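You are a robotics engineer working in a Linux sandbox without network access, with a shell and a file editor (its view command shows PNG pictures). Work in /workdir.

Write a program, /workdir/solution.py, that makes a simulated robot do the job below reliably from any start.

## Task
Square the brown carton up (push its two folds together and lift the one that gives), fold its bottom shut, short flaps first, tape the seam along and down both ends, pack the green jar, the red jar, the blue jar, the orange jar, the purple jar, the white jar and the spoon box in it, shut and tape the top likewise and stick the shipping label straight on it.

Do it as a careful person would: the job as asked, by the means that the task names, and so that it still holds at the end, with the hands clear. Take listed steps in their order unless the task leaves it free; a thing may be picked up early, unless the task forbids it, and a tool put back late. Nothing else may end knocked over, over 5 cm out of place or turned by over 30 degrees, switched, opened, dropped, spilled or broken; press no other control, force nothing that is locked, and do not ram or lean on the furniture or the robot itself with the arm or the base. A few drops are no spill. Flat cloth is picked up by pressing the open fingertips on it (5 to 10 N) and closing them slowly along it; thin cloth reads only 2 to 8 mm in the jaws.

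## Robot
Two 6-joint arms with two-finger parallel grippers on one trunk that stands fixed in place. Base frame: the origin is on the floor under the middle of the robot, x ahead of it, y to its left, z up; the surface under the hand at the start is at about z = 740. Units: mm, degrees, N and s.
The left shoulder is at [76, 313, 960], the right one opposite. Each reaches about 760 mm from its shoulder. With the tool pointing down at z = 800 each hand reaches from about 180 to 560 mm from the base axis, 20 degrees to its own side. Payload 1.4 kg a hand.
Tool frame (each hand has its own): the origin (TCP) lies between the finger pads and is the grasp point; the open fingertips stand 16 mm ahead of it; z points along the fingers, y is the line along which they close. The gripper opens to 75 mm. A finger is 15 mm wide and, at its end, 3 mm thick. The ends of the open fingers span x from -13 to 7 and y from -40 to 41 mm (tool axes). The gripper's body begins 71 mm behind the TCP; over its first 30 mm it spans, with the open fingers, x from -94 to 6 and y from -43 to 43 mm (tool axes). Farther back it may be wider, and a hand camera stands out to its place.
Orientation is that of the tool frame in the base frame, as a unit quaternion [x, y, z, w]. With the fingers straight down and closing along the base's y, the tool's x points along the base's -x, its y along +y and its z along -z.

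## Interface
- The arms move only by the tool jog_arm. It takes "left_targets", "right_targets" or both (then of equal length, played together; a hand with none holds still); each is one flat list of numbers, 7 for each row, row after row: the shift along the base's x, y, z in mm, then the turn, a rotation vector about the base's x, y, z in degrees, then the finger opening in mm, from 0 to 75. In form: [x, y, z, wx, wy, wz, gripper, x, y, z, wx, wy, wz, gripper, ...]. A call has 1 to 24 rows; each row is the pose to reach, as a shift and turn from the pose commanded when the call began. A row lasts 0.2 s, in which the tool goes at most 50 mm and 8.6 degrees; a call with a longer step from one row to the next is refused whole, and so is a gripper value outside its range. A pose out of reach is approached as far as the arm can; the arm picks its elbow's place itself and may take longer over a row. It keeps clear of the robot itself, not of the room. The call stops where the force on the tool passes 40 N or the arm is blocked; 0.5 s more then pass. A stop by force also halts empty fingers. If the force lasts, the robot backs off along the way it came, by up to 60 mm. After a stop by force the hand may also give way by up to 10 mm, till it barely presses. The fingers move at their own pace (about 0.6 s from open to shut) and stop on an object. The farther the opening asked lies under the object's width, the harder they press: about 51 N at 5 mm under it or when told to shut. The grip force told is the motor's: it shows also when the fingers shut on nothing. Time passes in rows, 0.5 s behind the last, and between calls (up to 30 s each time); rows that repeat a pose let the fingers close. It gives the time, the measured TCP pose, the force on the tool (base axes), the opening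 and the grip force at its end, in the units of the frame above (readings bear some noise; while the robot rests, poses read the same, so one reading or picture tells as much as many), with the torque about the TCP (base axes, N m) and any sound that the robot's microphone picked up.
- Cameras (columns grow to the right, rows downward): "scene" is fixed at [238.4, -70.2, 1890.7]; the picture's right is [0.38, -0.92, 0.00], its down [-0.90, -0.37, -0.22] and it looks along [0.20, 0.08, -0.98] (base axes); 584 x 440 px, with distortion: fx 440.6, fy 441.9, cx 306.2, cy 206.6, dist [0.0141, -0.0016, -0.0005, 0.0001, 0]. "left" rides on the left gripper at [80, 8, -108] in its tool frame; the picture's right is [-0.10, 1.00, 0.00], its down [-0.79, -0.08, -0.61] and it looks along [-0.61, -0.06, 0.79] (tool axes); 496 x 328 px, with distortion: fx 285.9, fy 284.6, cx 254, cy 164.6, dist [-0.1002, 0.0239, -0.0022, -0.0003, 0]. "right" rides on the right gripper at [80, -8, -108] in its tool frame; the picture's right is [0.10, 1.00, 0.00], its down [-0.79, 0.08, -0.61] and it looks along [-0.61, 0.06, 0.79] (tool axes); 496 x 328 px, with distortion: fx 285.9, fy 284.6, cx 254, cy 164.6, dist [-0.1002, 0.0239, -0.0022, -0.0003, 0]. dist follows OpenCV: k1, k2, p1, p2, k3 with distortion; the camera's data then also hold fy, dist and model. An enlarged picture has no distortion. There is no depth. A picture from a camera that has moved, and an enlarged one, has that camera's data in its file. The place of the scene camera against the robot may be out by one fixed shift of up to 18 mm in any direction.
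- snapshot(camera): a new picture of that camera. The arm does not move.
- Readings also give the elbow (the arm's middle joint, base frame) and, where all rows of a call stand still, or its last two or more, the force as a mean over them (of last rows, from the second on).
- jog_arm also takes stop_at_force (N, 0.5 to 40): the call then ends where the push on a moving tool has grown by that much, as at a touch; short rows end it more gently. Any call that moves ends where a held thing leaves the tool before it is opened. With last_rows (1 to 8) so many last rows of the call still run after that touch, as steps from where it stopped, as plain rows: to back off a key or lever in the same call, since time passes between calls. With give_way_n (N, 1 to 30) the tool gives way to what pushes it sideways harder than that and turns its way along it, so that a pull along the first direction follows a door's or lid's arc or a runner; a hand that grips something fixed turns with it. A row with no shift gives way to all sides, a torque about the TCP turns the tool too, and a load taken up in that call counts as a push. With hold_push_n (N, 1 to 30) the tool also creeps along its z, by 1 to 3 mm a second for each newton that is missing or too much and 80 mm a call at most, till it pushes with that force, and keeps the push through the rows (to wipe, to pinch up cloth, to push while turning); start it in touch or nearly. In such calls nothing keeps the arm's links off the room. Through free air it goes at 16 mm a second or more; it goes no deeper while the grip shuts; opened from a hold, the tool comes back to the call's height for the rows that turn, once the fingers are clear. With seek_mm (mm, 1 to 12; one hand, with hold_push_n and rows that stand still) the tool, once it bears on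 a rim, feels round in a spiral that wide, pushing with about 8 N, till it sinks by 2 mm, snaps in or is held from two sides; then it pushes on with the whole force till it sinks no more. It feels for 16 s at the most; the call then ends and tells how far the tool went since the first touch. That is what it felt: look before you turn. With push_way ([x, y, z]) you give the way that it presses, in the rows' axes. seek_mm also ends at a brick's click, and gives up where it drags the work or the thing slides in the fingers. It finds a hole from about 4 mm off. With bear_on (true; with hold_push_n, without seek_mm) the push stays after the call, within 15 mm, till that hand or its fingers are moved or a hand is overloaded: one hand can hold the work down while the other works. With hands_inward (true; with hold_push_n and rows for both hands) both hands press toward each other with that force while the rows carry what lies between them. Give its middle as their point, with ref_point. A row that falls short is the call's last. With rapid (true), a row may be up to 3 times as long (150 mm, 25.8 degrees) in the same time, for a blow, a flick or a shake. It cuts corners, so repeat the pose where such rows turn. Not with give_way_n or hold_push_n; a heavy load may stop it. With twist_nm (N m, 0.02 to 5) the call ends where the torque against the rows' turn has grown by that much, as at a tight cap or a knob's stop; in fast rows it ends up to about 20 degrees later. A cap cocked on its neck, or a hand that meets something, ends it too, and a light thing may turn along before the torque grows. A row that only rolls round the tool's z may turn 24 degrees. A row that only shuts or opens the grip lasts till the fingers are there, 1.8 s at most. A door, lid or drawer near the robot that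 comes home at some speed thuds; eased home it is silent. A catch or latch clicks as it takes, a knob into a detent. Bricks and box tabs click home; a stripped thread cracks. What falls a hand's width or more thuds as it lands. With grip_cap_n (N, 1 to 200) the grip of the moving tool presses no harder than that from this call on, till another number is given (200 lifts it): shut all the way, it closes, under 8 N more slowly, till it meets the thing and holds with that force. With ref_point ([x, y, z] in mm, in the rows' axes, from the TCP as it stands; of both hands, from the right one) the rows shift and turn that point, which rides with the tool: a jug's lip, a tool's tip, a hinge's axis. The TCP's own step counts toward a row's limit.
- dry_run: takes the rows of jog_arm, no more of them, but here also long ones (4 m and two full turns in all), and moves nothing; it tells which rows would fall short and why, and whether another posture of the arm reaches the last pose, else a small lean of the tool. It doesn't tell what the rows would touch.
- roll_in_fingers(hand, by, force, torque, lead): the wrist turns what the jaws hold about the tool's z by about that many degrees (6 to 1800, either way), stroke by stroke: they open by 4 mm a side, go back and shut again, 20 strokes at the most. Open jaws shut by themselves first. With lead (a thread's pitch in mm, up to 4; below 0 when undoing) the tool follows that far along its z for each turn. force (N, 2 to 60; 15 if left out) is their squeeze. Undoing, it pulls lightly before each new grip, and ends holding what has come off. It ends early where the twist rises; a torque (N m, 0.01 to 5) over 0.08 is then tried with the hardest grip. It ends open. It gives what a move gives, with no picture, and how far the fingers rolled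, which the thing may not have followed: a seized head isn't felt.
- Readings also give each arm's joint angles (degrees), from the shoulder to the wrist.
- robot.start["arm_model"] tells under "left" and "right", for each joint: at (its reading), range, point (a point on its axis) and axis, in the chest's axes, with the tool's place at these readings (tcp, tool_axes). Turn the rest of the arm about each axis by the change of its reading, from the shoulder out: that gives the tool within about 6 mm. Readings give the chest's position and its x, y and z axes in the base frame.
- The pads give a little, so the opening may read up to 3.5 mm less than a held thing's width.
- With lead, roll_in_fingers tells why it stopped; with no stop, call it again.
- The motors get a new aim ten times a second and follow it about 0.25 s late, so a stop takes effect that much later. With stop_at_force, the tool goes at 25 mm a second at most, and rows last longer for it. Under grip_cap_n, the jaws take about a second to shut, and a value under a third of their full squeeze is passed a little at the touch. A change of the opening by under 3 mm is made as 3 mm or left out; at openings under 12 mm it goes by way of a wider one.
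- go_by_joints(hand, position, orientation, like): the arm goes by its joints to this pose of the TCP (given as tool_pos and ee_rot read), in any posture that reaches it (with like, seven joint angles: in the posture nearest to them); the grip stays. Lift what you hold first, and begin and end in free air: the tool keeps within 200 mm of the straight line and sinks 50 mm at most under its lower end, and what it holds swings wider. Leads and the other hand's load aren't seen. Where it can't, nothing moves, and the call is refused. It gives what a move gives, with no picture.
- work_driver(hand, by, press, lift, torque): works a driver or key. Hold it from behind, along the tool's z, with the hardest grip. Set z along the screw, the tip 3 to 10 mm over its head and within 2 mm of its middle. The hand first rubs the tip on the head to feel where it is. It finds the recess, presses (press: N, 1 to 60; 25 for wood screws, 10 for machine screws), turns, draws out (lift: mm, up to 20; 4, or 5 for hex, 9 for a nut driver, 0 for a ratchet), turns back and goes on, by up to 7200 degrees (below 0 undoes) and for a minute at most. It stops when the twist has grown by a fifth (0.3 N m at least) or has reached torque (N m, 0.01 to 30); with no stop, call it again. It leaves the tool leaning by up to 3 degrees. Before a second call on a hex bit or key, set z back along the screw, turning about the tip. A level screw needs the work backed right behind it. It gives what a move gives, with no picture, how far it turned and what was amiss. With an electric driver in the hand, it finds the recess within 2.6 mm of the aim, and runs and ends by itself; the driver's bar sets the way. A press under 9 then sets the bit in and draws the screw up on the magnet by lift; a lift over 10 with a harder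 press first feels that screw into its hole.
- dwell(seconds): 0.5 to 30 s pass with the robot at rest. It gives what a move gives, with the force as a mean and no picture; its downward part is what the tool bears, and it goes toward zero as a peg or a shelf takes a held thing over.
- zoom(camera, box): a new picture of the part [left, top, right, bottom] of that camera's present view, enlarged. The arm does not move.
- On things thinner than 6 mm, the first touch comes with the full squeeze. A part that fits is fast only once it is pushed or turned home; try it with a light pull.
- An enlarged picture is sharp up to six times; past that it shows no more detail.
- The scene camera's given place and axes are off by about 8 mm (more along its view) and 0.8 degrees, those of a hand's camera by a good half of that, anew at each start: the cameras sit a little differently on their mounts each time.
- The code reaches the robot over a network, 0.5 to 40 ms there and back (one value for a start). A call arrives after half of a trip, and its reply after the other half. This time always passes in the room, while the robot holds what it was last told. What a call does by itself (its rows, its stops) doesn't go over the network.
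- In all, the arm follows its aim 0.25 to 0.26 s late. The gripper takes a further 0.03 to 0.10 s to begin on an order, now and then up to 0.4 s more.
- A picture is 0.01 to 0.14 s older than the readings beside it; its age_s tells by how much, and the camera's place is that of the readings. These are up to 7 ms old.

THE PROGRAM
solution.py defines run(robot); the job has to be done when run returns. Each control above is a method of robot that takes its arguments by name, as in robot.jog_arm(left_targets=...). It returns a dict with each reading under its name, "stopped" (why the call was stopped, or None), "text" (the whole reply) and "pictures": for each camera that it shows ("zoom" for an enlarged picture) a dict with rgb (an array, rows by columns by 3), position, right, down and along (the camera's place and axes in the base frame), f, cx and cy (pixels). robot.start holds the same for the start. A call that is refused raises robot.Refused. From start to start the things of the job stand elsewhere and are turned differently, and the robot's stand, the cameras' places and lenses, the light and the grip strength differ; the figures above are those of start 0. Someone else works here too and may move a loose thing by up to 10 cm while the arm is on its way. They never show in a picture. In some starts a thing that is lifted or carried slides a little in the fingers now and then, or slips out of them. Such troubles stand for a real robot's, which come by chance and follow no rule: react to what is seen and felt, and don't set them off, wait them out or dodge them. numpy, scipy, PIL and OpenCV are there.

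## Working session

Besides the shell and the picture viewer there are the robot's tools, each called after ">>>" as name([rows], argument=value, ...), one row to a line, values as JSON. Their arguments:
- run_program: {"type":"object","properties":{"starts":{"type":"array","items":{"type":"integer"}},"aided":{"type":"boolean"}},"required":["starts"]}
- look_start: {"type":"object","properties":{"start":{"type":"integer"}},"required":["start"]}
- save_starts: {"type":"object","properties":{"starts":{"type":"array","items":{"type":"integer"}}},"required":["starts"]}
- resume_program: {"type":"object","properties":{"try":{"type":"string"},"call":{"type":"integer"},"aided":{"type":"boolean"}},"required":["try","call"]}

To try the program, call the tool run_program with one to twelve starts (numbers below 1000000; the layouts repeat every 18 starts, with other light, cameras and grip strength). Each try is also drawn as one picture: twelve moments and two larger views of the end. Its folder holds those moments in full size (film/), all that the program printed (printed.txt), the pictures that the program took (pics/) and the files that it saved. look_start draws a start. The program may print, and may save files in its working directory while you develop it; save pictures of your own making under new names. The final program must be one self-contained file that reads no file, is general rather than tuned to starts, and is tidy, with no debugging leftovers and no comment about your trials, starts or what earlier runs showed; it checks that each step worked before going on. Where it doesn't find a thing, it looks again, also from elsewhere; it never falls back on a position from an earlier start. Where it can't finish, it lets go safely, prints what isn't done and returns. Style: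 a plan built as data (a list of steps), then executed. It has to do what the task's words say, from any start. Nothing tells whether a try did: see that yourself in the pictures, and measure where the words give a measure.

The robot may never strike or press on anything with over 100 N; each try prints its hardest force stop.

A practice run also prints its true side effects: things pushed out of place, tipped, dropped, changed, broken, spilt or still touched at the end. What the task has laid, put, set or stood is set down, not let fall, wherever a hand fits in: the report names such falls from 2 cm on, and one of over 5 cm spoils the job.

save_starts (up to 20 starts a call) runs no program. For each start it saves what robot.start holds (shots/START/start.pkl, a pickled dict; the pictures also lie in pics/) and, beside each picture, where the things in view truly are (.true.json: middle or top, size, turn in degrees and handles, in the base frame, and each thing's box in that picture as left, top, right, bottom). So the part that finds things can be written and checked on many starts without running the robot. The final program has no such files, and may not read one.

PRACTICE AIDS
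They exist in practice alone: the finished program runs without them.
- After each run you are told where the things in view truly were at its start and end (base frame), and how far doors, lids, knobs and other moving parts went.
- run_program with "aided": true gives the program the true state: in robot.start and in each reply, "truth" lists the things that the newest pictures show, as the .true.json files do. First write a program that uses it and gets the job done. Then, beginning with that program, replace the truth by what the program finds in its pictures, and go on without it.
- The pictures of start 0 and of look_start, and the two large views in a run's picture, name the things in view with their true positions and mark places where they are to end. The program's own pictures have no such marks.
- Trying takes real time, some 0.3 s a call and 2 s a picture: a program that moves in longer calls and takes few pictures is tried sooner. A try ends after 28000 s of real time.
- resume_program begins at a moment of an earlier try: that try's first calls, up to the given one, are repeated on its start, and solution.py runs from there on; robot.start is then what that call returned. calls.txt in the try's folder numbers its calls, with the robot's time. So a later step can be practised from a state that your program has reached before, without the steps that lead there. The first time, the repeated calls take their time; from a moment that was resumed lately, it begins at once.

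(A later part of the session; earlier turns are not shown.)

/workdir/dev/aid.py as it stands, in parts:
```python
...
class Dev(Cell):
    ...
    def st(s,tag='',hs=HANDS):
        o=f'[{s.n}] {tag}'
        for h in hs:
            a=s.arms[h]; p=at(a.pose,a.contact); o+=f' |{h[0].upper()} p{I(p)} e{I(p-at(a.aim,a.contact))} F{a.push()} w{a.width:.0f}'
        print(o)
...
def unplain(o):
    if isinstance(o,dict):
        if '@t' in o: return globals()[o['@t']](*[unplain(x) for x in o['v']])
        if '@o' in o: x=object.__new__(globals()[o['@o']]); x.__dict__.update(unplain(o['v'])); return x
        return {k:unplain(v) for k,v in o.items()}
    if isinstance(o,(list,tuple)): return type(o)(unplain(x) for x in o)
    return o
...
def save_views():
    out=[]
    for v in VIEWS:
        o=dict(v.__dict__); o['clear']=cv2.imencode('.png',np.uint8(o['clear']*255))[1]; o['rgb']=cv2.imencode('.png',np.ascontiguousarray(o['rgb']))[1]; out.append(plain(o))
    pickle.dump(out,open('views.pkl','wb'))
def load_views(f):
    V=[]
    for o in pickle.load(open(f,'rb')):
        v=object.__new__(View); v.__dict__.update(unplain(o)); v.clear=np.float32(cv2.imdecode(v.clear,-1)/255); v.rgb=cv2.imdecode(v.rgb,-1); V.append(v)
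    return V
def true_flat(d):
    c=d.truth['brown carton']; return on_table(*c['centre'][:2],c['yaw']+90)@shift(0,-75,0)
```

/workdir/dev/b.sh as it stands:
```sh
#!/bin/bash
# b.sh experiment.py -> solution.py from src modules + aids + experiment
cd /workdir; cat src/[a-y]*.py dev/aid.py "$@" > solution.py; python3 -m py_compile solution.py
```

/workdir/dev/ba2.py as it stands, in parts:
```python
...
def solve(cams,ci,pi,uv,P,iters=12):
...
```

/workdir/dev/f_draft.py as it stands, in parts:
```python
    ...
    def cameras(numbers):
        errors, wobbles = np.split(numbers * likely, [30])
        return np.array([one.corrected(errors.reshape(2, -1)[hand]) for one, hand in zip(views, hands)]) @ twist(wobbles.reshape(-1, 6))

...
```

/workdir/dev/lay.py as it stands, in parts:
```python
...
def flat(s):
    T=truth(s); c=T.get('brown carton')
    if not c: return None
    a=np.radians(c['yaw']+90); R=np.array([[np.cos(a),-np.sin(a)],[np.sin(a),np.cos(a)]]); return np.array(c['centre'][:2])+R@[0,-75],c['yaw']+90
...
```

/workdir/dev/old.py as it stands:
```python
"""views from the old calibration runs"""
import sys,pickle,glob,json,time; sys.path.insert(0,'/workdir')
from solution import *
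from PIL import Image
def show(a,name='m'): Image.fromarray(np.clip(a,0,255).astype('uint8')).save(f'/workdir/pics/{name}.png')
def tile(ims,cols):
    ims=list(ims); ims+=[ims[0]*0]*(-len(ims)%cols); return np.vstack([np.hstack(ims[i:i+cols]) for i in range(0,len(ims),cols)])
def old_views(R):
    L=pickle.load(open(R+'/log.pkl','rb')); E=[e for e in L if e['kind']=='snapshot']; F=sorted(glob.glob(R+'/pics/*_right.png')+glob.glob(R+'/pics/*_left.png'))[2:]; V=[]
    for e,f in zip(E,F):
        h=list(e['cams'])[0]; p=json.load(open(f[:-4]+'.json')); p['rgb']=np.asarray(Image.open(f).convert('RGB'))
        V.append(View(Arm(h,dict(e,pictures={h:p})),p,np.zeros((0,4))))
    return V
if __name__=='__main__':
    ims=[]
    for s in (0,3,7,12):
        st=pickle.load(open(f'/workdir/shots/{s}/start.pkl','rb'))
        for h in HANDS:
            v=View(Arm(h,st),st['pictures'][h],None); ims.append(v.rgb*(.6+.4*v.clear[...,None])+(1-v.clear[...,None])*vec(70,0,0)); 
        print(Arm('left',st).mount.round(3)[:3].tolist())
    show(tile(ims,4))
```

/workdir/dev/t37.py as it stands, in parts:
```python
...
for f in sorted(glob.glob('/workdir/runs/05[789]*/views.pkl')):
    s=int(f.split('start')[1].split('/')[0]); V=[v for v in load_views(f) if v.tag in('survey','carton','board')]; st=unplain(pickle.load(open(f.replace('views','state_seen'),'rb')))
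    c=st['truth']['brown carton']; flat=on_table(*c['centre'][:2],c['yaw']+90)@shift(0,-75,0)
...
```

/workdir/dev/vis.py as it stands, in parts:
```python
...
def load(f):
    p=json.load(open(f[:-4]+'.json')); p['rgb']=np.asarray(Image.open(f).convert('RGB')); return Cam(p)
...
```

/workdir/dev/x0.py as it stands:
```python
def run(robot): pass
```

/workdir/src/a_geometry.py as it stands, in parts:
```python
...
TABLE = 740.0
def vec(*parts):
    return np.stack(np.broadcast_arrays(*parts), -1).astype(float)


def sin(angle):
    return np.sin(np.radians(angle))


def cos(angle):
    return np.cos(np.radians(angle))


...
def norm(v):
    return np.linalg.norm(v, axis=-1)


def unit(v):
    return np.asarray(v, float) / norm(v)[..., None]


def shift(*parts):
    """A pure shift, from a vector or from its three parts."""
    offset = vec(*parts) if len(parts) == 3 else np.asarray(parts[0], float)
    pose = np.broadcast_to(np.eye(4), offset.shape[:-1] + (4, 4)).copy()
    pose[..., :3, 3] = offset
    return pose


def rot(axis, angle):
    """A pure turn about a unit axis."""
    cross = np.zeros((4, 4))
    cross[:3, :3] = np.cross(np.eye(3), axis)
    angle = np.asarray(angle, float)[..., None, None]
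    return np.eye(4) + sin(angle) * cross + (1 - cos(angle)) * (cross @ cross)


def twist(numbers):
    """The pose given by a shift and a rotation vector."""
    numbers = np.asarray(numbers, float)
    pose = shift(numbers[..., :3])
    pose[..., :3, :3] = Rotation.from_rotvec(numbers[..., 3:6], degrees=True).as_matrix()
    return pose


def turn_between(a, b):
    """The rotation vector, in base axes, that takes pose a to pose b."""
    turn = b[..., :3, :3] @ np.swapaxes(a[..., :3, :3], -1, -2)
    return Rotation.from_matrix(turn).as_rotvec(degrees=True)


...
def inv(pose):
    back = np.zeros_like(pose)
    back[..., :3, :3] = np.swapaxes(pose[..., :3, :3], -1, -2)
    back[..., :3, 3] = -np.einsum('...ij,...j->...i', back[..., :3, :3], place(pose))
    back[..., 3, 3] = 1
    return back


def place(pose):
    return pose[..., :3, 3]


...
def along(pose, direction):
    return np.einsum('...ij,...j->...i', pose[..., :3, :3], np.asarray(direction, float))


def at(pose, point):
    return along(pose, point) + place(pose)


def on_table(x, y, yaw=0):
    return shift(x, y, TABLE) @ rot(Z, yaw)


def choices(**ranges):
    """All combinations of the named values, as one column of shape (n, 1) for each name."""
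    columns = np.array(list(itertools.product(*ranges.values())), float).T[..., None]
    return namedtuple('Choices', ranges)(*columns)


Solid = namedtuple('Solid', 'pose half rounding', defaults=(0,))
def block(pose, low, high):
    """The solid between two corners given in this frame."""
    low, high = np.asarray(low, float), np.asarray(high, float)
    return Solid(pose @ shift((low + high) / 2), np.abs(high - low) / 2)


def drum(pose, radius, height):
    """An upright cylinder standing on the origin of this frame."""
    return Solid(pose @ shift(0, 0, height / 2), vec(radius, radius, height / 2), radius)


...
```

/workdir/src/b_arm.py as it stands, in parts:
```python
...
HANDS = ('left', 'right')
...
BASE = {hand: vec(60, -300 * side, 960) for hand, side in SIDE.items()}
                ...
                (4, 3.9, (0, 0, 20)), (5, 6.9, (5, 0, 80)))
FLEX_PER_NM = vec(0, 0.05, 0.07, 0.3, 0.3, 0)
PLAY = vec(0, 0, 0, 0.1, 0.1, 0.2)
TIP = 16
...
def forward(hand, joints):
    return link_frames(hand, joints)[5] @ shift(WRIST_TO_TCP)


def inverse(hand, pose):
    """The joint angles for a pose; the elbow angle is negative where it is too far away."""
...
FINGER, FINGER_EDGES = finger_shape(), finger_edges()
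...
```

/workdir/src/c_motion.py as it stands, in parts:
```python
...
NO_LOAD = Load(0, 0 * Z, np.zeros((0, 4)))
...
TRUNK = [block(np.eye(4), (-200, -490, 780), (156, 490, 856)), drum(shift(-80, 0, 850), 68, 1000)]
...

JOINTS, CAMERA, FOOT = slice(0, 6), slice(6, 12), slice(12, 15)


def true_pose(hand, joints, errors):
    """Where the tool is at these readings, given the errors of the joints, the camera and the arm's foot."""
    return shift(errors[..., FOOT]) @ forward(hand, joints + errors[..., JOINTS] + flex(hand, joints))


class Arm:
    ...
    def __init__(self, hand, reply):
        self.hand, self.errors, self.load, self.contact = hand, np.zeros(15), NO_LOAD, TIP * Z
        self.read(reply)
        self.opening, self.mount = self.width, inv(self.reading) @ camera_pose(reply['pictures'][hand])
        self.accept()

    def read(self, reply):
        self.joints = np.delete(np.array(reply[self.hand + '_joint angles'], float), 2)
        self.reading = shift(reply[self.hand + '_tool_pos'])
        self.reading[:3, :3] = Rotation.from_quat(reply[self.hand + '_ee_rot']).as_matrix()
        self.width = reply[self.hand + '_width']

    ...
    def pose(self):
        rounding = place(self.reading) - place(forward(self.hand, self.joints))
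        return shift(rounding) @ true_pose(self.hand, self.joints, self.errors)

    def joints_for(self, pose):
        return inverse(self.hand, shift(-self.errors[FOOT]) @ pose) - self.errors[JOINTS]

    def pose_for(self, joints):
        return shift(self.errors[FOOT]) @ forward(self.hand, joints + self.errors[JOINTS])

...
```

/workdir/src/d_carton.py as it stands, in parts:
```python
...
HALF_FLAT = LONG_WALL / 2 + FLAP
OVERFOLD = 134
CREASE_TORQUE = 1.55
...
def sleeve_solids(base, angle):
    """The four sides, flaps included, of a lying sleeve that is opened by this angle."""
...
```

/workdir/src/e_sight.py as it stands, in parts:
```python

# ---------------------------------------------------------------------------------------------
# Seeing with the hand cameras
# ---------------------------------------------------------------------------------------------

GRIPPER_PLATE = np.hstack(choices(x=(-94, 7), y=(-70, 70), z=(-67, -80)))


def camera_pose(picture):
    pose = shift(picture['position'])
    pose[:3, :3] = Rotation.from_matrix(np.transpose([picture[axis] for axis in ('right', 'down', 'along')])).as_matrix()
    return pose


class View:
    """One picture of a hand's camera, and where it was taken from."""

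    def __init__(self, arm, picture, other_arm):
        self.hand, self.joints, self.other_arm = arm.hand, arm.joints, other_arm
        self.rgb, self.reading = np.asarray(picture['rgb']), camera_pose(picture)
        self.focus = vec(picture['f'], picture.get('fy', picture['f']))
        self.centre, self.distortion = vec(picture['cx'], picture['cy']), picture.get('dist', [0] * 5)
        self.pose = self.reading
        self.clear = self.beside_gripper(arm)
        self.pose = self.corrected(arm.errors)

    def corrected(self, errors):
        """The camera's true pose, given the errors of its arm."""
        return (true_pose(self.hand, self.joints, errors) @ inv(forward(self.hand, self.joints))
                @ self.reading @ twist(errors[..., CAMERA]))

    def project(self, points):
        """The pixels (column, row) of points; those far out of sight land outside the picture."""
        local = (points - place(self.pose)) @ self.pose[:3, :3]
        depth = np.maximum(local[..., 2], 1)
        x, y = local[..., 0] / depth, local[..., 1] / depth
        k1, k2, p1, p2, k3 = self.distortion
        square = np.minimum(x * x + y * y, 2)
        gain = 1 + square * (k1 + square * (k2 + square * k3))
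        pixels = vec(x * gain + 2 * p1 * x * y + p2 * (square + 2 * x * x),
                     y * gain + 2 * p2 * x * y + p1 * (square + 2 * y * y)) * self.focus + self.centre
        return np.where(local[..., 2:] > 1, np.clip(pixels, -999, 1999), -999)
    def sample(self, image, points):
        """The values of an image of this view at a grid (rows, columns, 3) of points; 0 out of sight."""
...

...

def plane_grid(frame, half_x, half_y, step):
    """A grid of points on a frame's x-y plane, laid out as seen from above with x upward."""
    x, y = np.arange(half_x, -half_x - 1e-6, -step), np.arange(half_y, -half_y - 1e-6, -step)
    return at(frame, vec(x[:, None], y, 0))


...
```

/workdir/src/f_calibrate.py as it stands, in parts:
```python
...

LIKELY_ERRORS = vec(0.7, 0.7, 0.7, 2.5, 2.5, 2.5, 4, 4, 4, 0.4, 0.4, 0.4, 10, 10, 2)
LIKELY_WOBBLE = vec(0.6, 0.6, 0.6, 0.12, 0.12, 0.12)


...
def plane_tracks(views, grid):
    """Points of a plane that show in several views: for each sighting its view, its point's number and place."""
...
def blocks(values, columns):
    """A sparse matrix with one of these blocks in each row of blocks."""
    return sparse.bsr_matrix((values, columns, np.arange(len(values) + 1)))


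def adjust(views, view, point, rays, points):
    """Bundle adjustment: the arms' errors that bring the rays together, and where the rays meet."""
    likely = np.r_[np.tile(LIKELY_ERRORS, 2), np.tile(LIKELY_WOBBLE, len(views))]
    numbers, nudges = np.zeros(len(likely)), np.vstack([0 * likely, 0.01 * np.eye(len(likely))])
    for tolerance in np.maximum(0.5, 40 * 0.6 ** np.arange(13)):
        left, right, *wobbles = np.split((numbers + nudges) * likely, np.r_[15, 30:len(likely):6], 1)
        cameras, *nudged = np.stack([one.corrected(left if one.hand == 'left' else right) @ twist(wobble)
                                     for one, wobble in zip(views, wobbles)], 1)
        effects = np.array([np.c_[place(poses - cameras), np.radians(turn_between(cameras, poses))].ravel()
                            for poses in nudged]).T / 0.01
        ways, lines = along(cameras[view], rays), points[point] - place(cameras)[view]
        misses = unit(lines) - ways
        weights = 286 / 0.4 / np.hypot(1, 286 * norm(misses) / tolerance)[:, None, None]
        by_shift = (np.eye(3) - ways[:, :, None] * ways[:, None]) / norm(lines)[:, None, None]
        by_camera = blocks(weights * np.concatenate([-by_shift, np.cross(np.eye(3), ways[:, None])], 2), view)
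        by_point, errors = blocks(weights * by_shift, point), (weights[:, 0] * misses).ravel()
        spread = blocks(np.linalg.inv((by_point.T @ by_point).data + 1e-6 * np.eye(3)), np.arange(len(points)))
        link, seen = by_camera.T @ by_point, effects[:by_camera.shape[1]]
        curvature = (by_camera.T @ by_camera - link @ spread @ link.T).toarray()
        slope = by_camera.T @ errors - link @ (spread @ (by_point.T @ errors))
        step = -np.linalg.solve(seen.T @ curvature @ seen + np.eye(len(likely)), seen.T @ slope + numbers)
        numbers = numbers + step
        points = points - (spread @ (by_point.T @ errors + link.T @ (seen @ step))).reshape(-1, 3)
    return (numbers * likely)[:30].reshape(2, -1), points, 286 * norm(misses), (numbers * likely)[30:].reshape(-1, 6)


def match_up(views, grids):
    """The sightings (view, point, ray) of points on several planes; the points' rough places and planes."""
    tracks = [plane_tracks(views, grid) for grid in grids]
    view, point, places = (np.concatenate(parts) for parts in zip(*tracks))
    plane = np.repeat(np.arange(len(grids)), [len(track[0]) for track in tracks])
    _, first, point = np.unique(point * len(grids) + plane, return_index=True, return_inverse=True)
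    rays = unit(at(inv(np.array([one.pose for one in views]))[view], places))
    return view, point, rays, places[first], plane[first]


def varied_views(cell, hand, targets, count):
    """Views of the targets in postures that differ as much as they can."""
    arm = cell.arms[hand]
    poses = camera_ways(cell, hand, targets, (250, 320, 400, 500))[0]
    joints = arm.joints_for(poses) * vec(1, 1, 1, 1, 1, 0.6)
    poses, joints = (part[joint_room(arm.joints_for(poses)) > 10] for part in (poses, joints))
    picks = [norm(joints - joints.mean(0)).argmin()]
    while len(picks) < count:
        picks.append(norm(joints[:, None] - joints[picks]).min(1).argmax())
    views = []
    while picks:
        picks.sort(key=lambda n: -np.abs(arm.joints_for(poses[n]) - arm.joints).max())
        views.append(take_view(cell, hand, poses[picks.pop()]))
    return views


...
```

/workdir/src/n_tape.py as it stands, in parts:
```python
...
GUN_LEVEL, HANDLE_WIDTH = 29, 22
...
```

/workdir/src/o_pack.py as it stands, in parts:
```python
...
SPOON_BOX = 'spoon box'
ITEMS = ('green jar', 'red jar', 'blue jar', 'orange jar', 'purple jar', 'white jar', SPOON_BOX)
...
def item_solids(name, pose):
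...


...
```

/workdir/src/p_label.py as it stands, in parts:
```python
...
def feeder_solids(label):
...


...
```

```bash
cd /workdir; python3 - <<'E'
p='src/c_motion.py'; s=open(p).read()
s=s.replace("slice(12, 15)","slice(12, 18)").replace("np.zeros(15), NO_LOAD","USUAL_ERRORS, NO_LOAD")
s=s.replace('''def true_pose(hand, joints, errors):''','''def foot_error(hand, errors):
    return shift(BASE[hand]) @ twist(errors[..., FOOT]) @ shift(-BASE[hand])


def true_pose(hand, joints, errors):''')
s=s.replace("return shift(errors[..., FOOT]) @ forward(","return foot_error(hand, errors) @ forward(")
s=s.replace("inverse(self.hand, shift(-self.errors[FOOT]) @ pose)","inverse(self.hand, inv(foot_error(self.hand, self.errors)) @ pose)")
s=s.replace("return shift(self.errors[FOOT]) @ forward(","return foot_error(self.hand, self.errors) @ forward(")
s=s.replace("slice(12, 18)\n","slice(12, 18)\nUSUAL_ERRORS = np.r_[np.zeros(16), -0.7, 0]\n")
open(p,'w').write(s)
p='src/b_arm.py'; s=open(p).read()
s=s.replace("vec(0, 0.05, 0.07, 0.3, 0.3, 0)","vec(0, 0.05, 0.02, 0.3, 0.3, 0)").replace("PLAY = vec(0, 0, 0, 0.1, 0.1, 0.2)","PLAY = vec(0, 0.1, 0, 0.1, 0.1, 0.2)")
open(p,'w').write(s)
p='src/f_calibrate.py'; s=open(p).read()
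i=s.index('def adjust'); j=s.index('def match_up'); k=s.index('def varied_views')
s=s[:i]+'''Sightings = namedtuple('Sightings', 'view point ray places plane')


def match_up(views, grids):
    """The sightings of points on several planes, with the points' rough places and planes."""
    tracks = [plane_tracks(views, grid) for grid in grids]
    view, point, places = (np.concatenate(parts) for parts in zip(*tracks))
    plane = np.repeat(np.arange(len(grids)), [len(track[0]) for track in tracks])
    _, first, point = np.unique(point * len(grids) + plane, return_index=True, return_inverse=True)
    rays = unit(at(inv(np.array([one.pose for one in views]))[view], places))
    return Sightings(view, point, rays, places[first], plane[first])


def adjust(views, sightings, on_carton=0, touches=()):
    """Bundle adjustment: the arms' errors that bring the rays together, the points, and the misses in pixels.

    The points `on_carton` are known to lie on the flat carton, and at the readings `touches`
    (hand, joints) the fingertips were on the table.
    """
    view, point, rays, points, _ = sightings
    size = len(USUAL_ERRORS)
    likely = np.r_[np.tile(LIKELY_ERRORS, 2), np.tile(LIKELY_WOBBLE[WOBBLY], len(views))]
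    numbers, nudges = np.zeros(len(likely)), np.vstack([0 * likely, 0.01 * np.eye(len(likely))])
    for tolerance in np.maximum(0.5, 40 * 0.6 ** np.arange(13)):
        left, right, *wobbles = np.split((numbers + nudges) * likely, np.r_[size, 2 * size:len(likely):len(WOBBLY)], 1)
        errors = {'left': USUAL_ERRORS + left, 'right': USUAL_ERRORS + right}
        cameras, *nudged = np.stack([one.corrected(errors[one.hand] + wobble @ np.eye(size)[WOBBLY])
                                     for one, wobble in zip(views, wobbles)], 1)
        effects = np.array([np.c_[place(poses - cameras), np.radians(turn_between(cameras, poses))].ravel()
                            for poses in nudged]).T[:6 * view.max() + 6] / 0.01
        heights = np.reshape([at(true_pose(hand, joints, errors[hand]), TOUCH_POINT)[:, 2] - TABLE
                              for hand, joints in touches], (-1, len(nudges))) / 0.4
        by_touch = (heights[:, 1:] - heights[:, :1]) / 0.01

        ways, lines = along(cameras[view], rays), points[point] - place(cameras)[view]
        misses = FOCUS * (unit(lines) - ways)
        weights = 2.5 / np.hypot(1, norm(misses) / tolerance)[:, None, None]
        by_shift = FOCUS * (np.eye(3) - ways[:, :, None] * ways[:, None]) / norm(lines)[:, None, None]
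        by_camera = blocks(weights * np.concatenate([-by_shift, FOCUS * np.cross(np.eye(3), ways[:, None])], 2), view)
        by_point, weighted = blocks(weights * by_shift, point), (weights[:, 0] * misses).ravel()
        above = points[:, 2] - TABLE - FLAT_HEIGHT
        firm = 0.3 * on_carton / (1 + (above / tolerance / 2) ** 2)
        spread = blocks(np.linalg.inv((by_point.T @ by_point).data + firm[:, None, None] * np.diag(Z) + 1e-6 * np.eye(3)),
                        np.arange(len(points)))
        pull, link = by_point.T @ weighted + np.outer(firm * above, Z).ravel(), by_camera.T @ by_point

        curvature = effects.T @ (by_camera.T @ by_camera - link @ spread @ link.T).toarray() @ effects
        slope = effects.T @ (by_camera.T @ weighted - link @ (spread @ pull))
        step = -np.linalg.solve(curvature + by_touch.T @ by_touch + np.eye(len(likely)),
                                slope + by_touch.T @ heights[:, 0] + numbers)
        numbers = numbers + step
        points = points - (spread @ (pull + link.T @ (effects @ step))).reshape(-1, 3)
    return {hand: errors[hand][0] for hand in HANDS}, points, norm(misses)


'''+s[k:]
s=s.replace("""LIKELY_ERRORS = vec(0.7, 0.7, 0.7, 2.5, 2.5, 2.5, 4, 4, 4, 0.4, 0.4, 0.4, 10, 10, 2)
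LIKELY_WOBBLE = vec(0.6, 0.6, 0.6, 0.12, 0.12, 0.12)
""","""LIKELY_ERRORS = vec(0.6, 0.4, 0.6, 2, 2, 2.5, 3, 3, 6, 0.3, 0.3, 0.3, 9, 3, 1.5, 0.3, 0.45, 0)
LIKELY_WOBBLE = vec(0.1, 0, 0, 0, 0, 0, 0.35, 0.35, 0.35, 0.07, 0.07, 0.07)
WOBBLY = np.flatnonzero(LIKELY_WOBBLE)
FOCUS, TOUCH_POINT = 286, vec(-4.5, 0, TIP)
""")
open(p,'w').write(s)
p='src/d_carton.py'; s=open(p).read()
s=s.replace("OVERFOLD = 134","FLAT_HEIGHT, OVERFOLD = 12.5, 134")
open(p,'w').write(s)
E
cat > dev/t39.py <<'E'
from old import *
import lay,os
def data(f):
    s=int(f.split('start')[1].split('/')[0]); V=load_views(f); st=unplain(pickle.load(open(f.replace('views','state_seen'),'rb')))
    c=st['truth']['brown carton']; flat=on_table(*c['centre'][:2],c['yaw']+90)@shift(0,-75,0)
    T=[[(h,j) for h,j,f,_ in st['touch'] if h==hh and -f[2]>3.5][0] for hh in HANDS]
    return s,V,st['truth'],flat,T
if __name__=='__main__':
  for f in sorted(glob.glob('/workdir/runs/057*/views.pkl')):
    s,V,truth,flat,T=data(f); C=[v for v in V if v.tag in('survey','carton','board')]; Sg=Sightings(*pickle.load(open(f'/tmp/match_{s}.pkl','rb')))
    tz=lambda E:np.array([at(true_pose(h,j,E[h]),TOUCH_POINT)[2]-TABLE for h,j in T])
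    E,pts,miss=adjust(C,Sg); loc=at(inv(flat),pts); on=(Sg.plane==0)&(abs(loc[:,0])<45)&(abs(loc[:,1]+75)<100)
    print(s,'free: print z',np.median(pts[on,2]).round(1),'touch',tz(E),end=' | ')
    E,pts,miss=adjust(C,Sg,on); print('level:',tz(E),end=' | ')
    E,pts,miss=adjust(C,Sg,on,T); print('all',np.median(pts[on,2]).round(1),tz(E),np.median(miss).round(2)); print(np.array(list(E.values())))
    pickle.dump((E,pts,Sg),open(f'/tmp/cal_{s}.pkl','wb'))
E
dev/b.sh dev/x0.py; cd dev; time python3 t39.py
```

```text
0 free: print z 753.9 touch [-1.6 -0.4] | level: [-2.9 -1.4] | all 752.6 [-0.9 -0.7] 0.16
[[-0.  -0.3  0.1  0.9 -0.7  2.8 -0.  -0.5 -0.1  0.1  0.1  0.1  2.6  1.6  0.9  0.3 -0.3  0. ]
 [ 0.1  0.2  0.1 -0.3  0.5  1.   0.3  0.2  7.2 -0.  -0.4 -0.3 -2.6 -1.6  1.6  0.2 -0.7  0. ]]
11 free: print z 752.7 touch [-1.   1.6] | level: [-1.5  2. ] | all 752.5 [-0.3  0.1] 0.16
[[-0.4  0.1  0.9  2.8 -3.   1.6 -2.9 -0.8 -6.2 -0.4 -0.2 -0.2  9.   2.9  0.6  0.2 -0.9  0. ]
 [-0.  -0.1  0.2 -0.4  0.8  1.9  2.2 -2.  -6.1  0.1  0.1  0.  -9.  -2.9 -0.2  0.2 -0.5  0. ]]
14 free: print z 752.7 touch [-0.9 -2.8] | level: [-1.5 -2.4] | all 752.6 [-0.6 -0.6] 0.17
[[  0.2   0.2   0.5   2.    1.   -2.4  -3.1  -3.2   2.9   0.1  -0.1   0.   10.   -0.9  -1.3   0.2  -1.1   0. ]
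 [  0.7  -0.   -0.5  -2.2   1.8  -1.2   1.2   3.7  11.2  -0.2  -0.2  -0.2 -10.    0.9   2.6   0.   -0.2   0. ]]
3 free: print z 750.9 touch [-4.5 -3.3] | level: [-2.2 -1.1] | all 752.5 [-0.5  0. ] 0.17
[[-0.1  0.3 -0.7 -3.4 -0.9 -0.8 -3.6  1.3  8.7 -0.2  0.1  0.2 -6.3  1.8 -1.   0.3 -1.1  0. ]
 [-0.4  0.2  0.8 -1.7 -0.7  4.9  5.5 -2.4  0.8 -0.3  0.1  0.   6.3 -1.8  0.5  0.1 -1.5  0. ]]
real	0m17.916s
user	0m32.350s
sys	0m0.144s
```

```bash
cd /workdir; sed -i 's/FOCUS, TOUCH_POINT = 286, vec(-4.5, 0, TIP)/FOCUS, TOUCH_POINT = 286, vec(-4.5, 0, TIP - 0.6)/' src/f_calibrate.py; dev/b.sh dev/x0.py; cat > dev/t36.py <<'E'
from old import *
ims=[]
for s in (0,3,11,14):
    V=load_views(f'/workdir/runs/057_start{s}/views.pkl')
    for t in('gun','label','white jar','spoon box'):
        v=[v for v in V if v.tag==t][0]; im=v.rgb[:230,60:440]; ims.append(im*(230/np.percentile(im,99)))
show(tile(ims,4))
E
cd dev; python3 t36.py 3
```

```text
(no output)
```

View /workdir/pics/m.png

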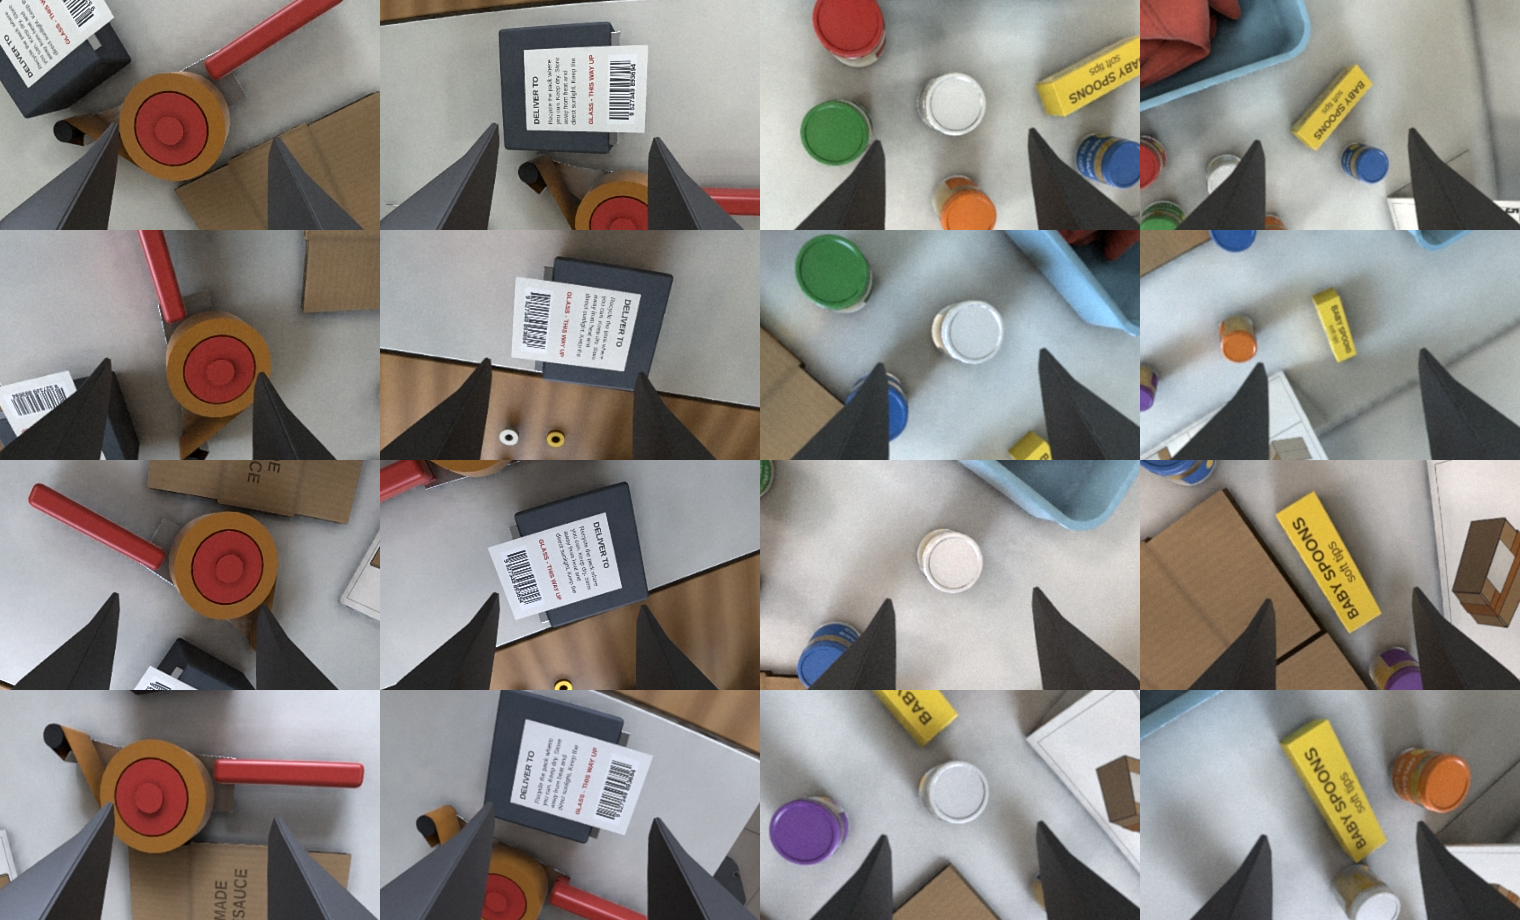

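```bash
cd /workdir; cat > dev/t40.py <<'E'
from t39 import *
import collections
def tints(v):
    logs=np.log(cv2.GaussianBlur(v.rgb.astype('float32'),(0,0),.7)+4); t=np.dstack([logs[...,0]-logs[...,1],logs[...,1]-logs[...,2],logs.mean(-1)])
    s=t[::4,::4][v.clear[::4,::4]>0]; s=s[s[:,2]>np.percentile(s[:,2],90)-.8]; m=np.zeros(2)
    for r in(.3,.2,.12,.12): k=norm(s[:,:2]-m)<r; g=np.median(s[k],0); m=g[:2]
    return t-g,g
def calibrated(f):
    s,V,truth,flat,T=data(f); E,pts,Sg=pickle.load(open(f'/tmp/cal_{s}.pkl','rb'))
    for v in V: v.pose=v.corrected(E[v.hand])
    return s,V,truth,flat
if __name__=='__main__':
  np.set_printoptions(precision=2); A=collections.defaultdict(list)
  for f in sorted(glob.glob('/workdir/runs/057*/views.pkl')):
    s,V,truth,flat=calibrated(f); g=truth['red tape gun']; G=on_table(*g['handles'][0][:2],g['yaw']); l=truth['shipping label']; Lb=on_table(*l['centre'][:2],l['yaw']+90)
    P={n:vec(*truth[n]['centre'][:2],truth[n]['foot_top_z'][1]) for n in ITEMS}
    P.update(card=at(flat,(70,-60,12)),card2=at(flat,(60,100,10)),hub=at(G,(128.7,28,58)),handle=at(G,(0,0,45)),feeder=at(Lb,(70,0,75)),table=at(flat,(-90,-230,0)),basket=vec(*truth['laundry basket']['centre'][:2],790)-115*Y)
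    gs={h:[] for h in HANDS}
    for v in V:
        t,g=tints(v); gs[v.hand].append(g)
        for n,p in P.items():
            grid=plane_grid(shift(p),5,5,2)
            if v.sample(v.clear,grid).min()>.99 and unit(place(v.pose)-p)[2]>.6: A[n].append(np.median(v.sample(t.astype('float32'),grid).reshape(-1,3),0))
    print(s,[(np.median(g,0),np.std(g,0)) for g in gs.values()])
  for n,a in A.items(): print(n,len(a),*np.percentile(a,[10,50,90],0).T)
E
cd dev; python3 t40.py
```

```text
0 [(array([0.  , 0.03, 4.75], dtype=float32), array([0.01, 0.01, 0.1 ], dtype=float32)), (array([0.  , 0.05, 4.87], dtype=float32), array([0.01, 0.01, 0.08], dtype=float32))]
11 [(array([0.03, 0.02, 4.83], dtype=float32), array([0.01, 0.01, 0.09], dtype=float32)), (array([ 0.  , -0.  ,  4.78], dtype=float32), array([0.01, 0.01, 0.07], dtype=float32))]
14 [(array([ 0.  , -0.01,  5.05], dtype=float32), array([0.04, 0.06, 0.13], dtype=float32)), (array([ 0.01, -0.  ,  4.89], dtype=float32), array([0.04, 0.06, 0.17], dtype=float32))]
3 [(array([-0.04, -0.01,  4.84], dtype=float32), array([0.07, 0.09, 0.22], dtype=float32)), (array([-0.  ,  0.02,  4.83], dtype=float32), array([0.01, 0.02, 0.06], dtype=float32))]
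green jar 8 [-0.58 -0.55 -0.53] [0.5  0.53 0.56] [-0.79 -0.73 -0.63]
red jar 7 [0.9  0.99 1.02] [0.01 0.04 0.05] [-0.85 -0.76 -0.73]
purple jar 31 [0.32 0.36 0.39] [-0.66 -0.63 -0.59] [-0.7  -0.6  -0.51]
card2 35 [0.16 0.17 0.19] [0.22 0.25 0.28] [-0.55 -0.46 -0.3 ]
card 53 [0.11 0.18 0.2 ] [0.19 0.25 0.27] [-0.59 -0.47 -0.11]
handle 18 [0.88 1.03 1.08] [0.01 0.06 0.08] [-0.9  -0.82 -0.64]
feeder 14 [-0.09 -0.08 -0.05] [-0.13 -0.11 -0.07] [-1.04 -0.92 -0.65]
table 24 [-0.05  0.03  0.47] [-0.08  0.02  0.45] [-1.58 -0.8  -0.14]
blue jar 17 [-0.49 -0.47 -0.41] [-0.51 -0.48 -0.46] [-0.73 -0.66 -0.59]
orange jar 12 [0.56 0.57 0.59] [0.68 0.7  0.77] [-0.61 -0.54 -0.48]
spoon box 15 [0.12 0.14 0.15] [0.81 0.86 0.95] [-0.43 -0.31 -0.23]
hub 26 [0.59 1.   1.08] [-0.09  0.06  0.09] [-0.91 -0.8  -0.27]
white jar 9 [-0.02  0.    0.01] [-0.03 -0.01 -0.01] [0.07 0.15 0.28]
basket 4 [-0.2  -0.09 -0.07] [-0.14 -0.07 -0.06] [-0.3  -0.08 -0.03]
```

```bash
cd /workdir; python3 - <<'E'
p='src/e_sight.py'; s=open(p).read()
i=s.index('class View'); j=s.index('def plane_grid')
s=s[:i]+'''def corners(solid):
    """Points (..., n, 3) whose hull is the solid."""
    around = np.arange(11, 360, 22.5 if solid.rounding else 90).repeat(2)
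    outward = vec(cos(around), sin(around), np.resize([1, -1], len(around)))
    rounding = solid.rounding * (X + Y)
    return at(solid.pose[..., None, :, :], np.sign(outward) * (solid.half - rounding) + outward * rounding)


def paint(canvas, pixels, ink):
    cv2.fillConvexPoly(canvas, cv2.convexHull(np.int32(pixels * 16)), ink, shift=4)


def grown(mask, radius):
    return cv2.dilate(mask, cv2.getStructuringElement(cv2.MORPH_ELLIPSE, (2 * radius + 1,) * 2))


class View:
    """One picture of a hand's camera, freed of distortion, and where it was taken from."""

    def __init__(self, arm, picture, other_arm):
        self.hand, self.joints, self.reading = arm.hand, arm.joints, camera_pose(picture)
        self.focus, self.centre = vec(picture['f'], picture['fy']), vec(picture['cx'], picture['cy'])
        lens = np.vstack([np.c_[np.diag(self.focus), self.centre], Z])
        rgb = np.asarray(picture['rgb'], 'uint8')
        pixels, _ = cv2.initUndistortRectifyMap(lens, np.array(picture['dist'], float), None, lens,
                                                rgb.shape[1::-1], cv2.CV_32FC2)
        self.rgb = cv2.remap(rgb, pixels, None, cv2.INTER_CUBIC, borderMode=cv2.BORDER_REPLICATE)
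        self.pose = self.reading
        finger = FINGER_EDGES * vec(1, 1.3, 1) + arm.width / 2 * Y
        hidden = self.covered(at(arm.reading, part) for part in (finger, finger * vec(1, -1, 1), GRIPPER_PLATE))
        self.pose = self.corrected(arm.errors)
        other_arm = other_arm[at(inv(self.pose), other_arm[:, :3])[:, 2] > 40]
        hidden |= self.covered(corners(Solid(shift(ball[:3]), ball[3] + 6)) for ball in other_arm)
        self.clear = np.float32(1 - grown(hidden, 11))
        self.tints = self.against_table()

    def corrected(self, errors):
        """The camera's true pose, given the errors of its arm."""
        return (true_pose(self.hand, self.joints, errors) @ inv(forward(self.hand, self.joints))
                @ self.reading @ twist(errors[..., CAMERA]))

    def project(self, points):
        """The pixels (column, row) of points; those behind the camera land far outside the picture."""
        local = (points - place(self.pose)) @ self.pose[:3, :3]
        flat = local[..., :2] / np.maximum(local[..., 2:], np.abs(local[..., :2]).max(-1, keepdims=True) / 20)
        return flat * self.focus + self.centre

    def sample(self, image, points):
        """The values of an image of this view at a grid (rows, columns, 3) of points; 0 out of sight."""
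        return cv2.remap(image, self.project(points).astype('float32'), None, cv2.INTER_LINEAR)

    def covered(self, hulls):
        """1 where the picture shows the hull of any of these sets of points."""
        mask = np.zeros(self.rgb.shape[:2], 'uint8')
        for points in hulls:
            if (at(inv(self.pose), points)[:, 2] > 0).any():
                paint(mask, self.project(points), 1)
        return mask

    def against_table(self):
        """Each pixel's tint: the logarithms of red to green, green to blue and brightness, less the table's."""
        red, green, blue = np.log(cv2.GaussianBlur(np.float32(self.rgb), (0, 0), 0.7) + 4).transpose(2, 0, 1)
        tints = np.dstack([red - green, green - blue, (red + green + blue) / 12])
        bright = tints[::4, ::4][self.clear[::4, ::4] > 0]
        bright, table = bright[bright[:, 2] > np.percentile(bright[:, 2], 90) - 0.2], np.zeros(3)
        for reach in (0.3, 0.2, 0.12, 0.12):
            apart = norm(bright[:, :2] - table[:2])
            table = np.median(bright[apart <= max(reach, apart.min())], 0)
        return tints - table


'''+s[j:]
s=s.replace("GRIPPER_PLATE = np.hstack(choices(x=(-94, 7), y=(-70, 70), z=(-67, -80)))","GRIPPER_PLATE = np.hstack(choices(x=(-94, 7), y=(-70, 70), z=(-67, -80)))")
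open(p,'w').write(s)
open('src/g_find.py','w').write('''

# ---------------------------------------------------------------------------------------------
# Finding things: their outlines are laid over the patches of their colour
# ---------------------------------------------------------------------------------------------

TINTS = {'card': (0.18, 0.25, -0.115), 'slate': (-0.08, -0.11, -0.23), 'yellow': (0.14, 0.86, -0.08),
         'green': (-0.55, 0.53, -0.18), 'red': (1.0, 0.05, -0.2), 'blue': (-0.47, -0.48, -0.165),
         'orange': (0.57, 0.7, -0.135), 'purple': (0.36, -0.63, -0.15)}


def likeness(tints, colour):
    """From 1 where a tint is of this colour to -1 where it is of another."""
    if colour == 'white':
        return np.clip(np.minimum(2 - norm(tints[..., :2]) / 0.07, 2 + tints[..., 2] / 0.04), -1, 1)
    wanted = np.float32(TINTS[colour])
    strength = tints @ wanted / (wanted @ wanted)
    aside = norm(tints - strength[..., None] * wanted) / norm(wanted)
    return np.clip(4 * np.min([strength - 0.5, 2.1 - strength, 0.5 * strength + 0.1 - aside], 0), -1, 1)


class Outline:
    """Lays the outline of a thing over views. Its shape maps numbers to solids, and to others that hide them."""

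    def __init__(self, views, colour, shape, masks):
        self.views, self.shape = views, shape
        self.seen = [view.clear * (1 - grown(view.covered(map(corners, masks)), 3)) for view in views]
        self.likeness = [likeness(view.tints, colour) * seen for view, seen in zip(views, self.seen)]

    def sums(self, numbers, images):
        """For each row of numbers, the sum of the images within the outline."""
        solids, hiding = self.shape(*np.transpose(numbers))
        hulls = [np.broadcast_to(points, (len(numbers), *points.shape[-2:])) for points in map(corners, solids + hiding)]
        totals = np.zeros(len(numbers))
        for view, image in zip(self.views, images):
            canvas = np.zeros(image.shape, 'uint8')
            for row, parts in enumerate(zip(*map(view.project, hulls))):
                for number, pixels in enumerate(parts):
                    paint(canvas, pixels, int(number < len(solids)))
                left, top, width, height = cv2.boundingRect(canvas)
                window = np.s_[top:top + height, left:left + width]
                totals[row] += np.einsum('ij,ij', image[window], canvas[window])
                canvas[window] = 0
        return totals

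    def fit(self, starts, steps, firmness=0):
        """The numbers that cover the most of the colour, and the share of the outline that has it.

        The search begins at the best of the `starts`; `firmness` holds each number toward 0.
        """
        def worth(numbers):
            return self.sums(numbers, self.likeness) - (firmness * numbers ** 2).sum(-1)

        numbers, steps = starts[worth(starts).argmax()], np.diag(steps)
        for scale in 0.5 ** np.arange(7):
            for _ in range(10):
                here, *around = worth(numbers + scale * np.vstack([0 * numbers, steps, -steps]))
                more, less = np.split(np.array(around), 2)
                if max(around) <= here:
                    break
                moves = np.where(more > less, 1, -1) * (np.maximum(more, less) > here)
                moves = np.array([moves, moves * (np.maximum(more, less) == max(around))])
                tries = numbers + scale * moves @ steps
                numbers = tries[worth(tries).argmax()]
        covered, seen = (self.sums(numbers[None], images)[0] for images in (self.likeness, self.seen))
        return numbers, (1 + covered / (seen + 30)) / 2


def moved(pose, x, y, yaw):
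    """A pose shifted over the table and turned about the upright through its origin."""
    return shift(place(pose) + vec(x, y, 0)) @ rot(Z, yaw) @ shift(-place(pose)) @ pose


def around(reach, step, yaws=(0,), more=0):
    """Starts for a search: shifts up to this far, turns, and `more` numbers that begin at 0."""
    shifts = np.arange(-(reach // step), reach // step + 1) * step
    return np.pad(np.hstack(choices(x=shifts, y=shifts, yaw=yaws)), ((0, 0), (0, more)))


LID_RADIUS = 22


def lid_maps(views, grid, step):
    """For a level grid: how round an edge runs about each point at a lid's radius, and the tint within."""
    span = np.arange(-(26 // step), 26 // step + 1) * step
    offsets = span + 1j * span[:, None]
    ring = np.exp(-((np.abs(offsets) - LID_RADIUS) / max(1, step)) ** 2 + 2j * np.angle(offsets))
    ring, disc = ring / np.abs(ring).sum(), np.float32(np.abs(offsets) < 15)
    rounds, tints, weights = 0, 0, 1e-6
    for view in views:
        image, seen = view.sample(np.float32(view.tints * vec(1, 1, 4)), grid), view.sample(view.clear, grid) > 0.99
        down, right = np.gradient(image, step, axis=(0, 1))
        edges = ((right + 1j * down) ** 2).sum(-1)
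        edges = seen * edges / (np.abs(edges) + 0.02 ** 2)
        weight = cv2.filter2D(np.float32(seen), -1, np.abs(ring)) ** 4 * max(0, -view.pose[2, 2]) ** 2
        rounds = rounds + weight * (cv2.filter2D(edges.real, -1, ring.real) + cv2.filter2D(edges.imag, -1, ring.imag))
        tints = tints + weight[..., None] * cv2.filter2D(image, -1, disc / disc.sum()) * vec(1, 1, 0.25)
        weights = weights + weight
    return rounds / np.maximum(weights, 0.3), tints / weights[..., None]
''')
p='dev/aid.py'; s=open(p).read()
s=s.replace("o=dict(v.__dict__);","o={k:x for k,x in v.__dict__.items() if k!='tints'};")
s=s.replace("v.rgb=cv2.imdecode(v.rgb,-1); V.append(v)","""v.rgb=cv2.imdecode(v.rgb,-1); V.append(v)
        if hasattr(v,'distortion'):
            K=np.vstack([np.c_[np.diag(v.focus),v.centre],Z]); m,_=cv2.initUndistortRectifyMap(K,np.array(v.distortion,float),None,K,v.rgb.shape[1::-1],cv2.CV_32FC2)
            v.rgb=cv2.remap(v.rgb,m,None,cv2.INTER_CUBIC); v.clear=np.float32(cv2.remap(v.clear,m,None,cv2.INTER_NEAREST))
        v.tints=v.against_table()""")
open(p,'w').write(s)
E
cat > dev/t41.py <<'E'
from t40 import *
def overlay(v,solids,hiding=(),ev=None):
    im=np.clip(v.rgb*(200/np.percentile(v.rgb,95)),0,255).astype('uint8') if ev is None else np.uint8(np.dstack([127+127*ev]*3)); im=cv2.resize(im,None,fx=2,fy=2)
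    for group,col in((solids,(0,255,0)),(hiding,(255,0,255))):
      for s in group: cv2.polylines(im,[cv2.convexHull(np.int32((v.project(corners(s))*2+.5)*16))],True,col,1,cv2.LINE_AA,4)
    return im
def align(P,Q):
    s=least_squares(lambda x:(at(shift(*x[:2],0)@rot(Z,x[2]),np.c_[P,0*P[:,0]])[:,:2]-Q).ravel(),np.zeros(3),loss='soft_l1'); return s.fun.reshape(-1,2),s.x
def gun_red(g): return [block(g,(-57.5,-11,-17),(57.5,11,17)),drum(g@shift(128.7,28.3,26),32,2)],[]
if __name__=='__main__':
  ims=[]
  for f in sorted(glob.glob('/workdir/runs/057*/views.pkl')):
    s,V,truth,flat=calibrated(f); g=truth['red tape gun']; G=on_table(*g['handles'][0][:2],g['yaw'])@shift(0,0,GUN_LEVEL); l=truth['shipping label']; Lb=on_table(*l['centre'][:2],l['yaw']+90)@shift(0,0,75)
    sp=truth[SPOON_BOX]; SP=on_table(*sp['centre'][:2],sp['yaw']); P,Q,N=[],[],[]; t0=time.time()
    for name,T,tags,col,shape in(('flat',flat,('survey','carton'),'card',lambda T:(sleeve_solids(T@shift(0,75,0),2),[])),('gun',G,('gun',),'red',gun_red),
        ('label',Lb,('label',),'slate',lambda T:(feeder_solids(T),[block(T,(-57,-38,0),(57,38,.2))])),('spoon',SP,(SPOON_BOX,),'yellow',lambda T:(item_solids(SPOON_BOX,T),[]))):
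        W=[v for v in V if v.tag in tags]; o=Outline(W,col,lambda *n:shape(moved(T,*n)),TRUNK[:1]); x,q=o.fit(around(100,25,(-20,10))+7,(16,16,8)); F=moved(T,*x)
        P.append(place(F)[:2]); Q.append(place(T)[:2]); N.append(f'{name} yaw {x[2]:.1f} q {q:.2f} t {time.time()-t0:.1f}'); t0=time.time(); k=1 if name=='flat' else 0
        ims.append(overlay(W[k],*shape(F),ev=o.likeness[k] if len(sys.argv)>1 else None)[:460,120:880][::1,::1])
    grid=plane_grid(shift(480,200,796),340,340,2); R,Tn=lid_maps(V,grid,2)
    for n in ITEMS[:6]:
        sc=np.minimum(R,R*likeness(Tn,n.split()[0])); k=np.unravel_index(sc.argmax(),sc.shape); p=grid[k]; second=sc[norm(grid-p)>30].max()
        g2=plane_grid(shift(p),40,40,.5); W=sorted([v for v in V if v.sample(v.clear,g2).mean()>.8],key=lambda v:-unit(place(v.pose)-p)[2]**2/norm(place(v.pose)-p))[:1]; r2,_=lid_maps(W,g2,.5); p2=g2[np.unravel_index(r2.argmax(),r2.shape)]
        P.append(p2[:2]); Q.append(truth[n]['centre'][:2]); N.append(f'{n} {sc.max():.2f}/{second:.2f} fine {r2.max():.2f} {p2-p}')
    r,x=align(np.array(P),np.array(Q)); print(s,x,f't {time.time()-t0:.1f}')
    for n,e in zip(N,r): print('   ',e,n)
  show(cv2.resize(tile(ims,4),None,fx=.5,fy=.5,interpolation=cv2.INTER_AREA))
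E
dev/b.sh dev/x0.py; cd dev; time python3 t41.py
```

```text
0 [3.5 0.5 0.1] t 3.3
    [-0.3 -0.8] flat yaw 0.0 q 0.94 t 0.8
    [ 2.9 -1.4] gun yaw -0.1 q 0.90 t 0.1
    [-1.7 -0.1] label yaw -0.1 q 0.86 t 0.1
    [-1.4 -3.2] spoon yaw -1.5 q 0.83 t 0.0
    [-0.3  0.7] green jar 0.81/-0.00 fine 0.95 [-0.5  0.5  0. ]
    [ 0.6 -0.8] red jar 0.87/0.30 fine 0.97 [ 0.5 -1.   0. ]
    [-1.2  0.1] blue jar 0.68/-0.00 fine 0.91 [0.5 2.5 0. ]
    [0.8 1.3] orange jar 0.69/0.01 fine 0.95 [0.5 2.  0. ]
    [0.1 2. ] purple jar 0.69/-0.00 fine 0.96 [1.5 1.5 0. ]
    [1.2 1.3] white jar 0.64/0.60 fine 0.86 [1. 1. 0.]
11 [8.2 0.9 0.2] t 3.5
    [-0.1  0.9] flat yaw -0.4 q 0.95 t 0.5
    [1.1 1.7] gun yaw 0.2 q 0.85 t 0.1
    [-2.1  1.1] label yaw 0.0 q 0.84 t 0.1
    [-0.2 -0.1] spoon yaw 0.1 q 0.97 t 0.0
    [-1.1  5.5] green jar 0.40/-0.00 fine 0.13 [-1.5 11.   0. ]
    [ 266.4 -652.2] red jar 0.04/0.01 fine 0.38 [ 10.5 -18.5   0. ]
    [-6.7 -1.5] blue jar 0.66/-0.00 fine 0.80 [ 0.5 -0.5  0. ]
    [-0.2  0.1] orange jar 0.81/0.15 fine 0.95 [0.  0.5 0. ]
    [ 0.8 -0.8] purple jar 0.72/-0.00 fine 0.98 [3.  1.5 0. ]
    [ 1.3 -1.3] white jar 0.57/0.22 fine 0.83 [ 2.  -0.5  0. ]
14 [ 0.4 -1.9  0.1] t 2.9
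    [1.4 0.7] flat yaw 0.0 q 0.56 t 0.5
    [ 1.7 -0.4] gun yaw -1.5 q 0.90 t 0.1
    [-0.1 -2.3] label yaw 0.2 q 0.86 t 0.1
    [ 0.  -2.4] spoon yaw -0.4 q 0.95 t 0.0
    [-0.4  1. ] green jar 0.83/-0.00 fine 0.95 [-0.5  0.5  0. ]
    [-2.9  2.6] red jar 0.77/0.38 fine 0.93 [-1.  1.  0.]
    [-0.7 -1.1] blue jar 0.67/0.02 fine 0.40 [3. 0. 0.]
    [ 0.6 -0. ] orange jar 0.61/0.09 fine 0.90 [0.5 0.  0. ]
    [0.1 1.8] purple jar 0.80/-0.00 fine 0.98 [-1.  1.  0.]
    [-0.4 -0.1] white jar 0.59/0.27 fine 0.86 [ 0.5 -1.   0. ]
3 [-11.3  -3.2   0.1] t 3.2
    [-1.   2.3] flat yaw 0.0 q 0.50 t 0.5
    [0.1 0.4] gun yaw -1.2 q 0.89 t 0.1
    [-0.6 -1.1] label yaw 0.0 q 0.84 t 0.1
    [2. 1.] spoon yaw 0.5 q 0.92 t 0.0
    [ 0.5 -1.1] green jar 0.65/-0.00 fine 0.90 [-0.5  1.5  0. ]
    [ 182.5 -567.9] red jar 0.21/0.18 fine 0.37 [ 4.5 -6.5  0. ]
    [ 0.1 -0.4] blue jar 0.73/-0.00 fine 0.97 [0. 2. 0.]
    [-0.2  0.8] orange jar 0.70/0.09 fine 0.91 [0.5 1.  0. ]
    [-0.4 -0.2] purple jar 0.81/-0.00 fine 0.97 [0. 0. 0.]
    [-1.   0.6] white jar 0.56/0.16 fine 0.81 [-1.  1.  0.]
real	0m20.356s
user	0m20.775s
sys	0m0.609s
```

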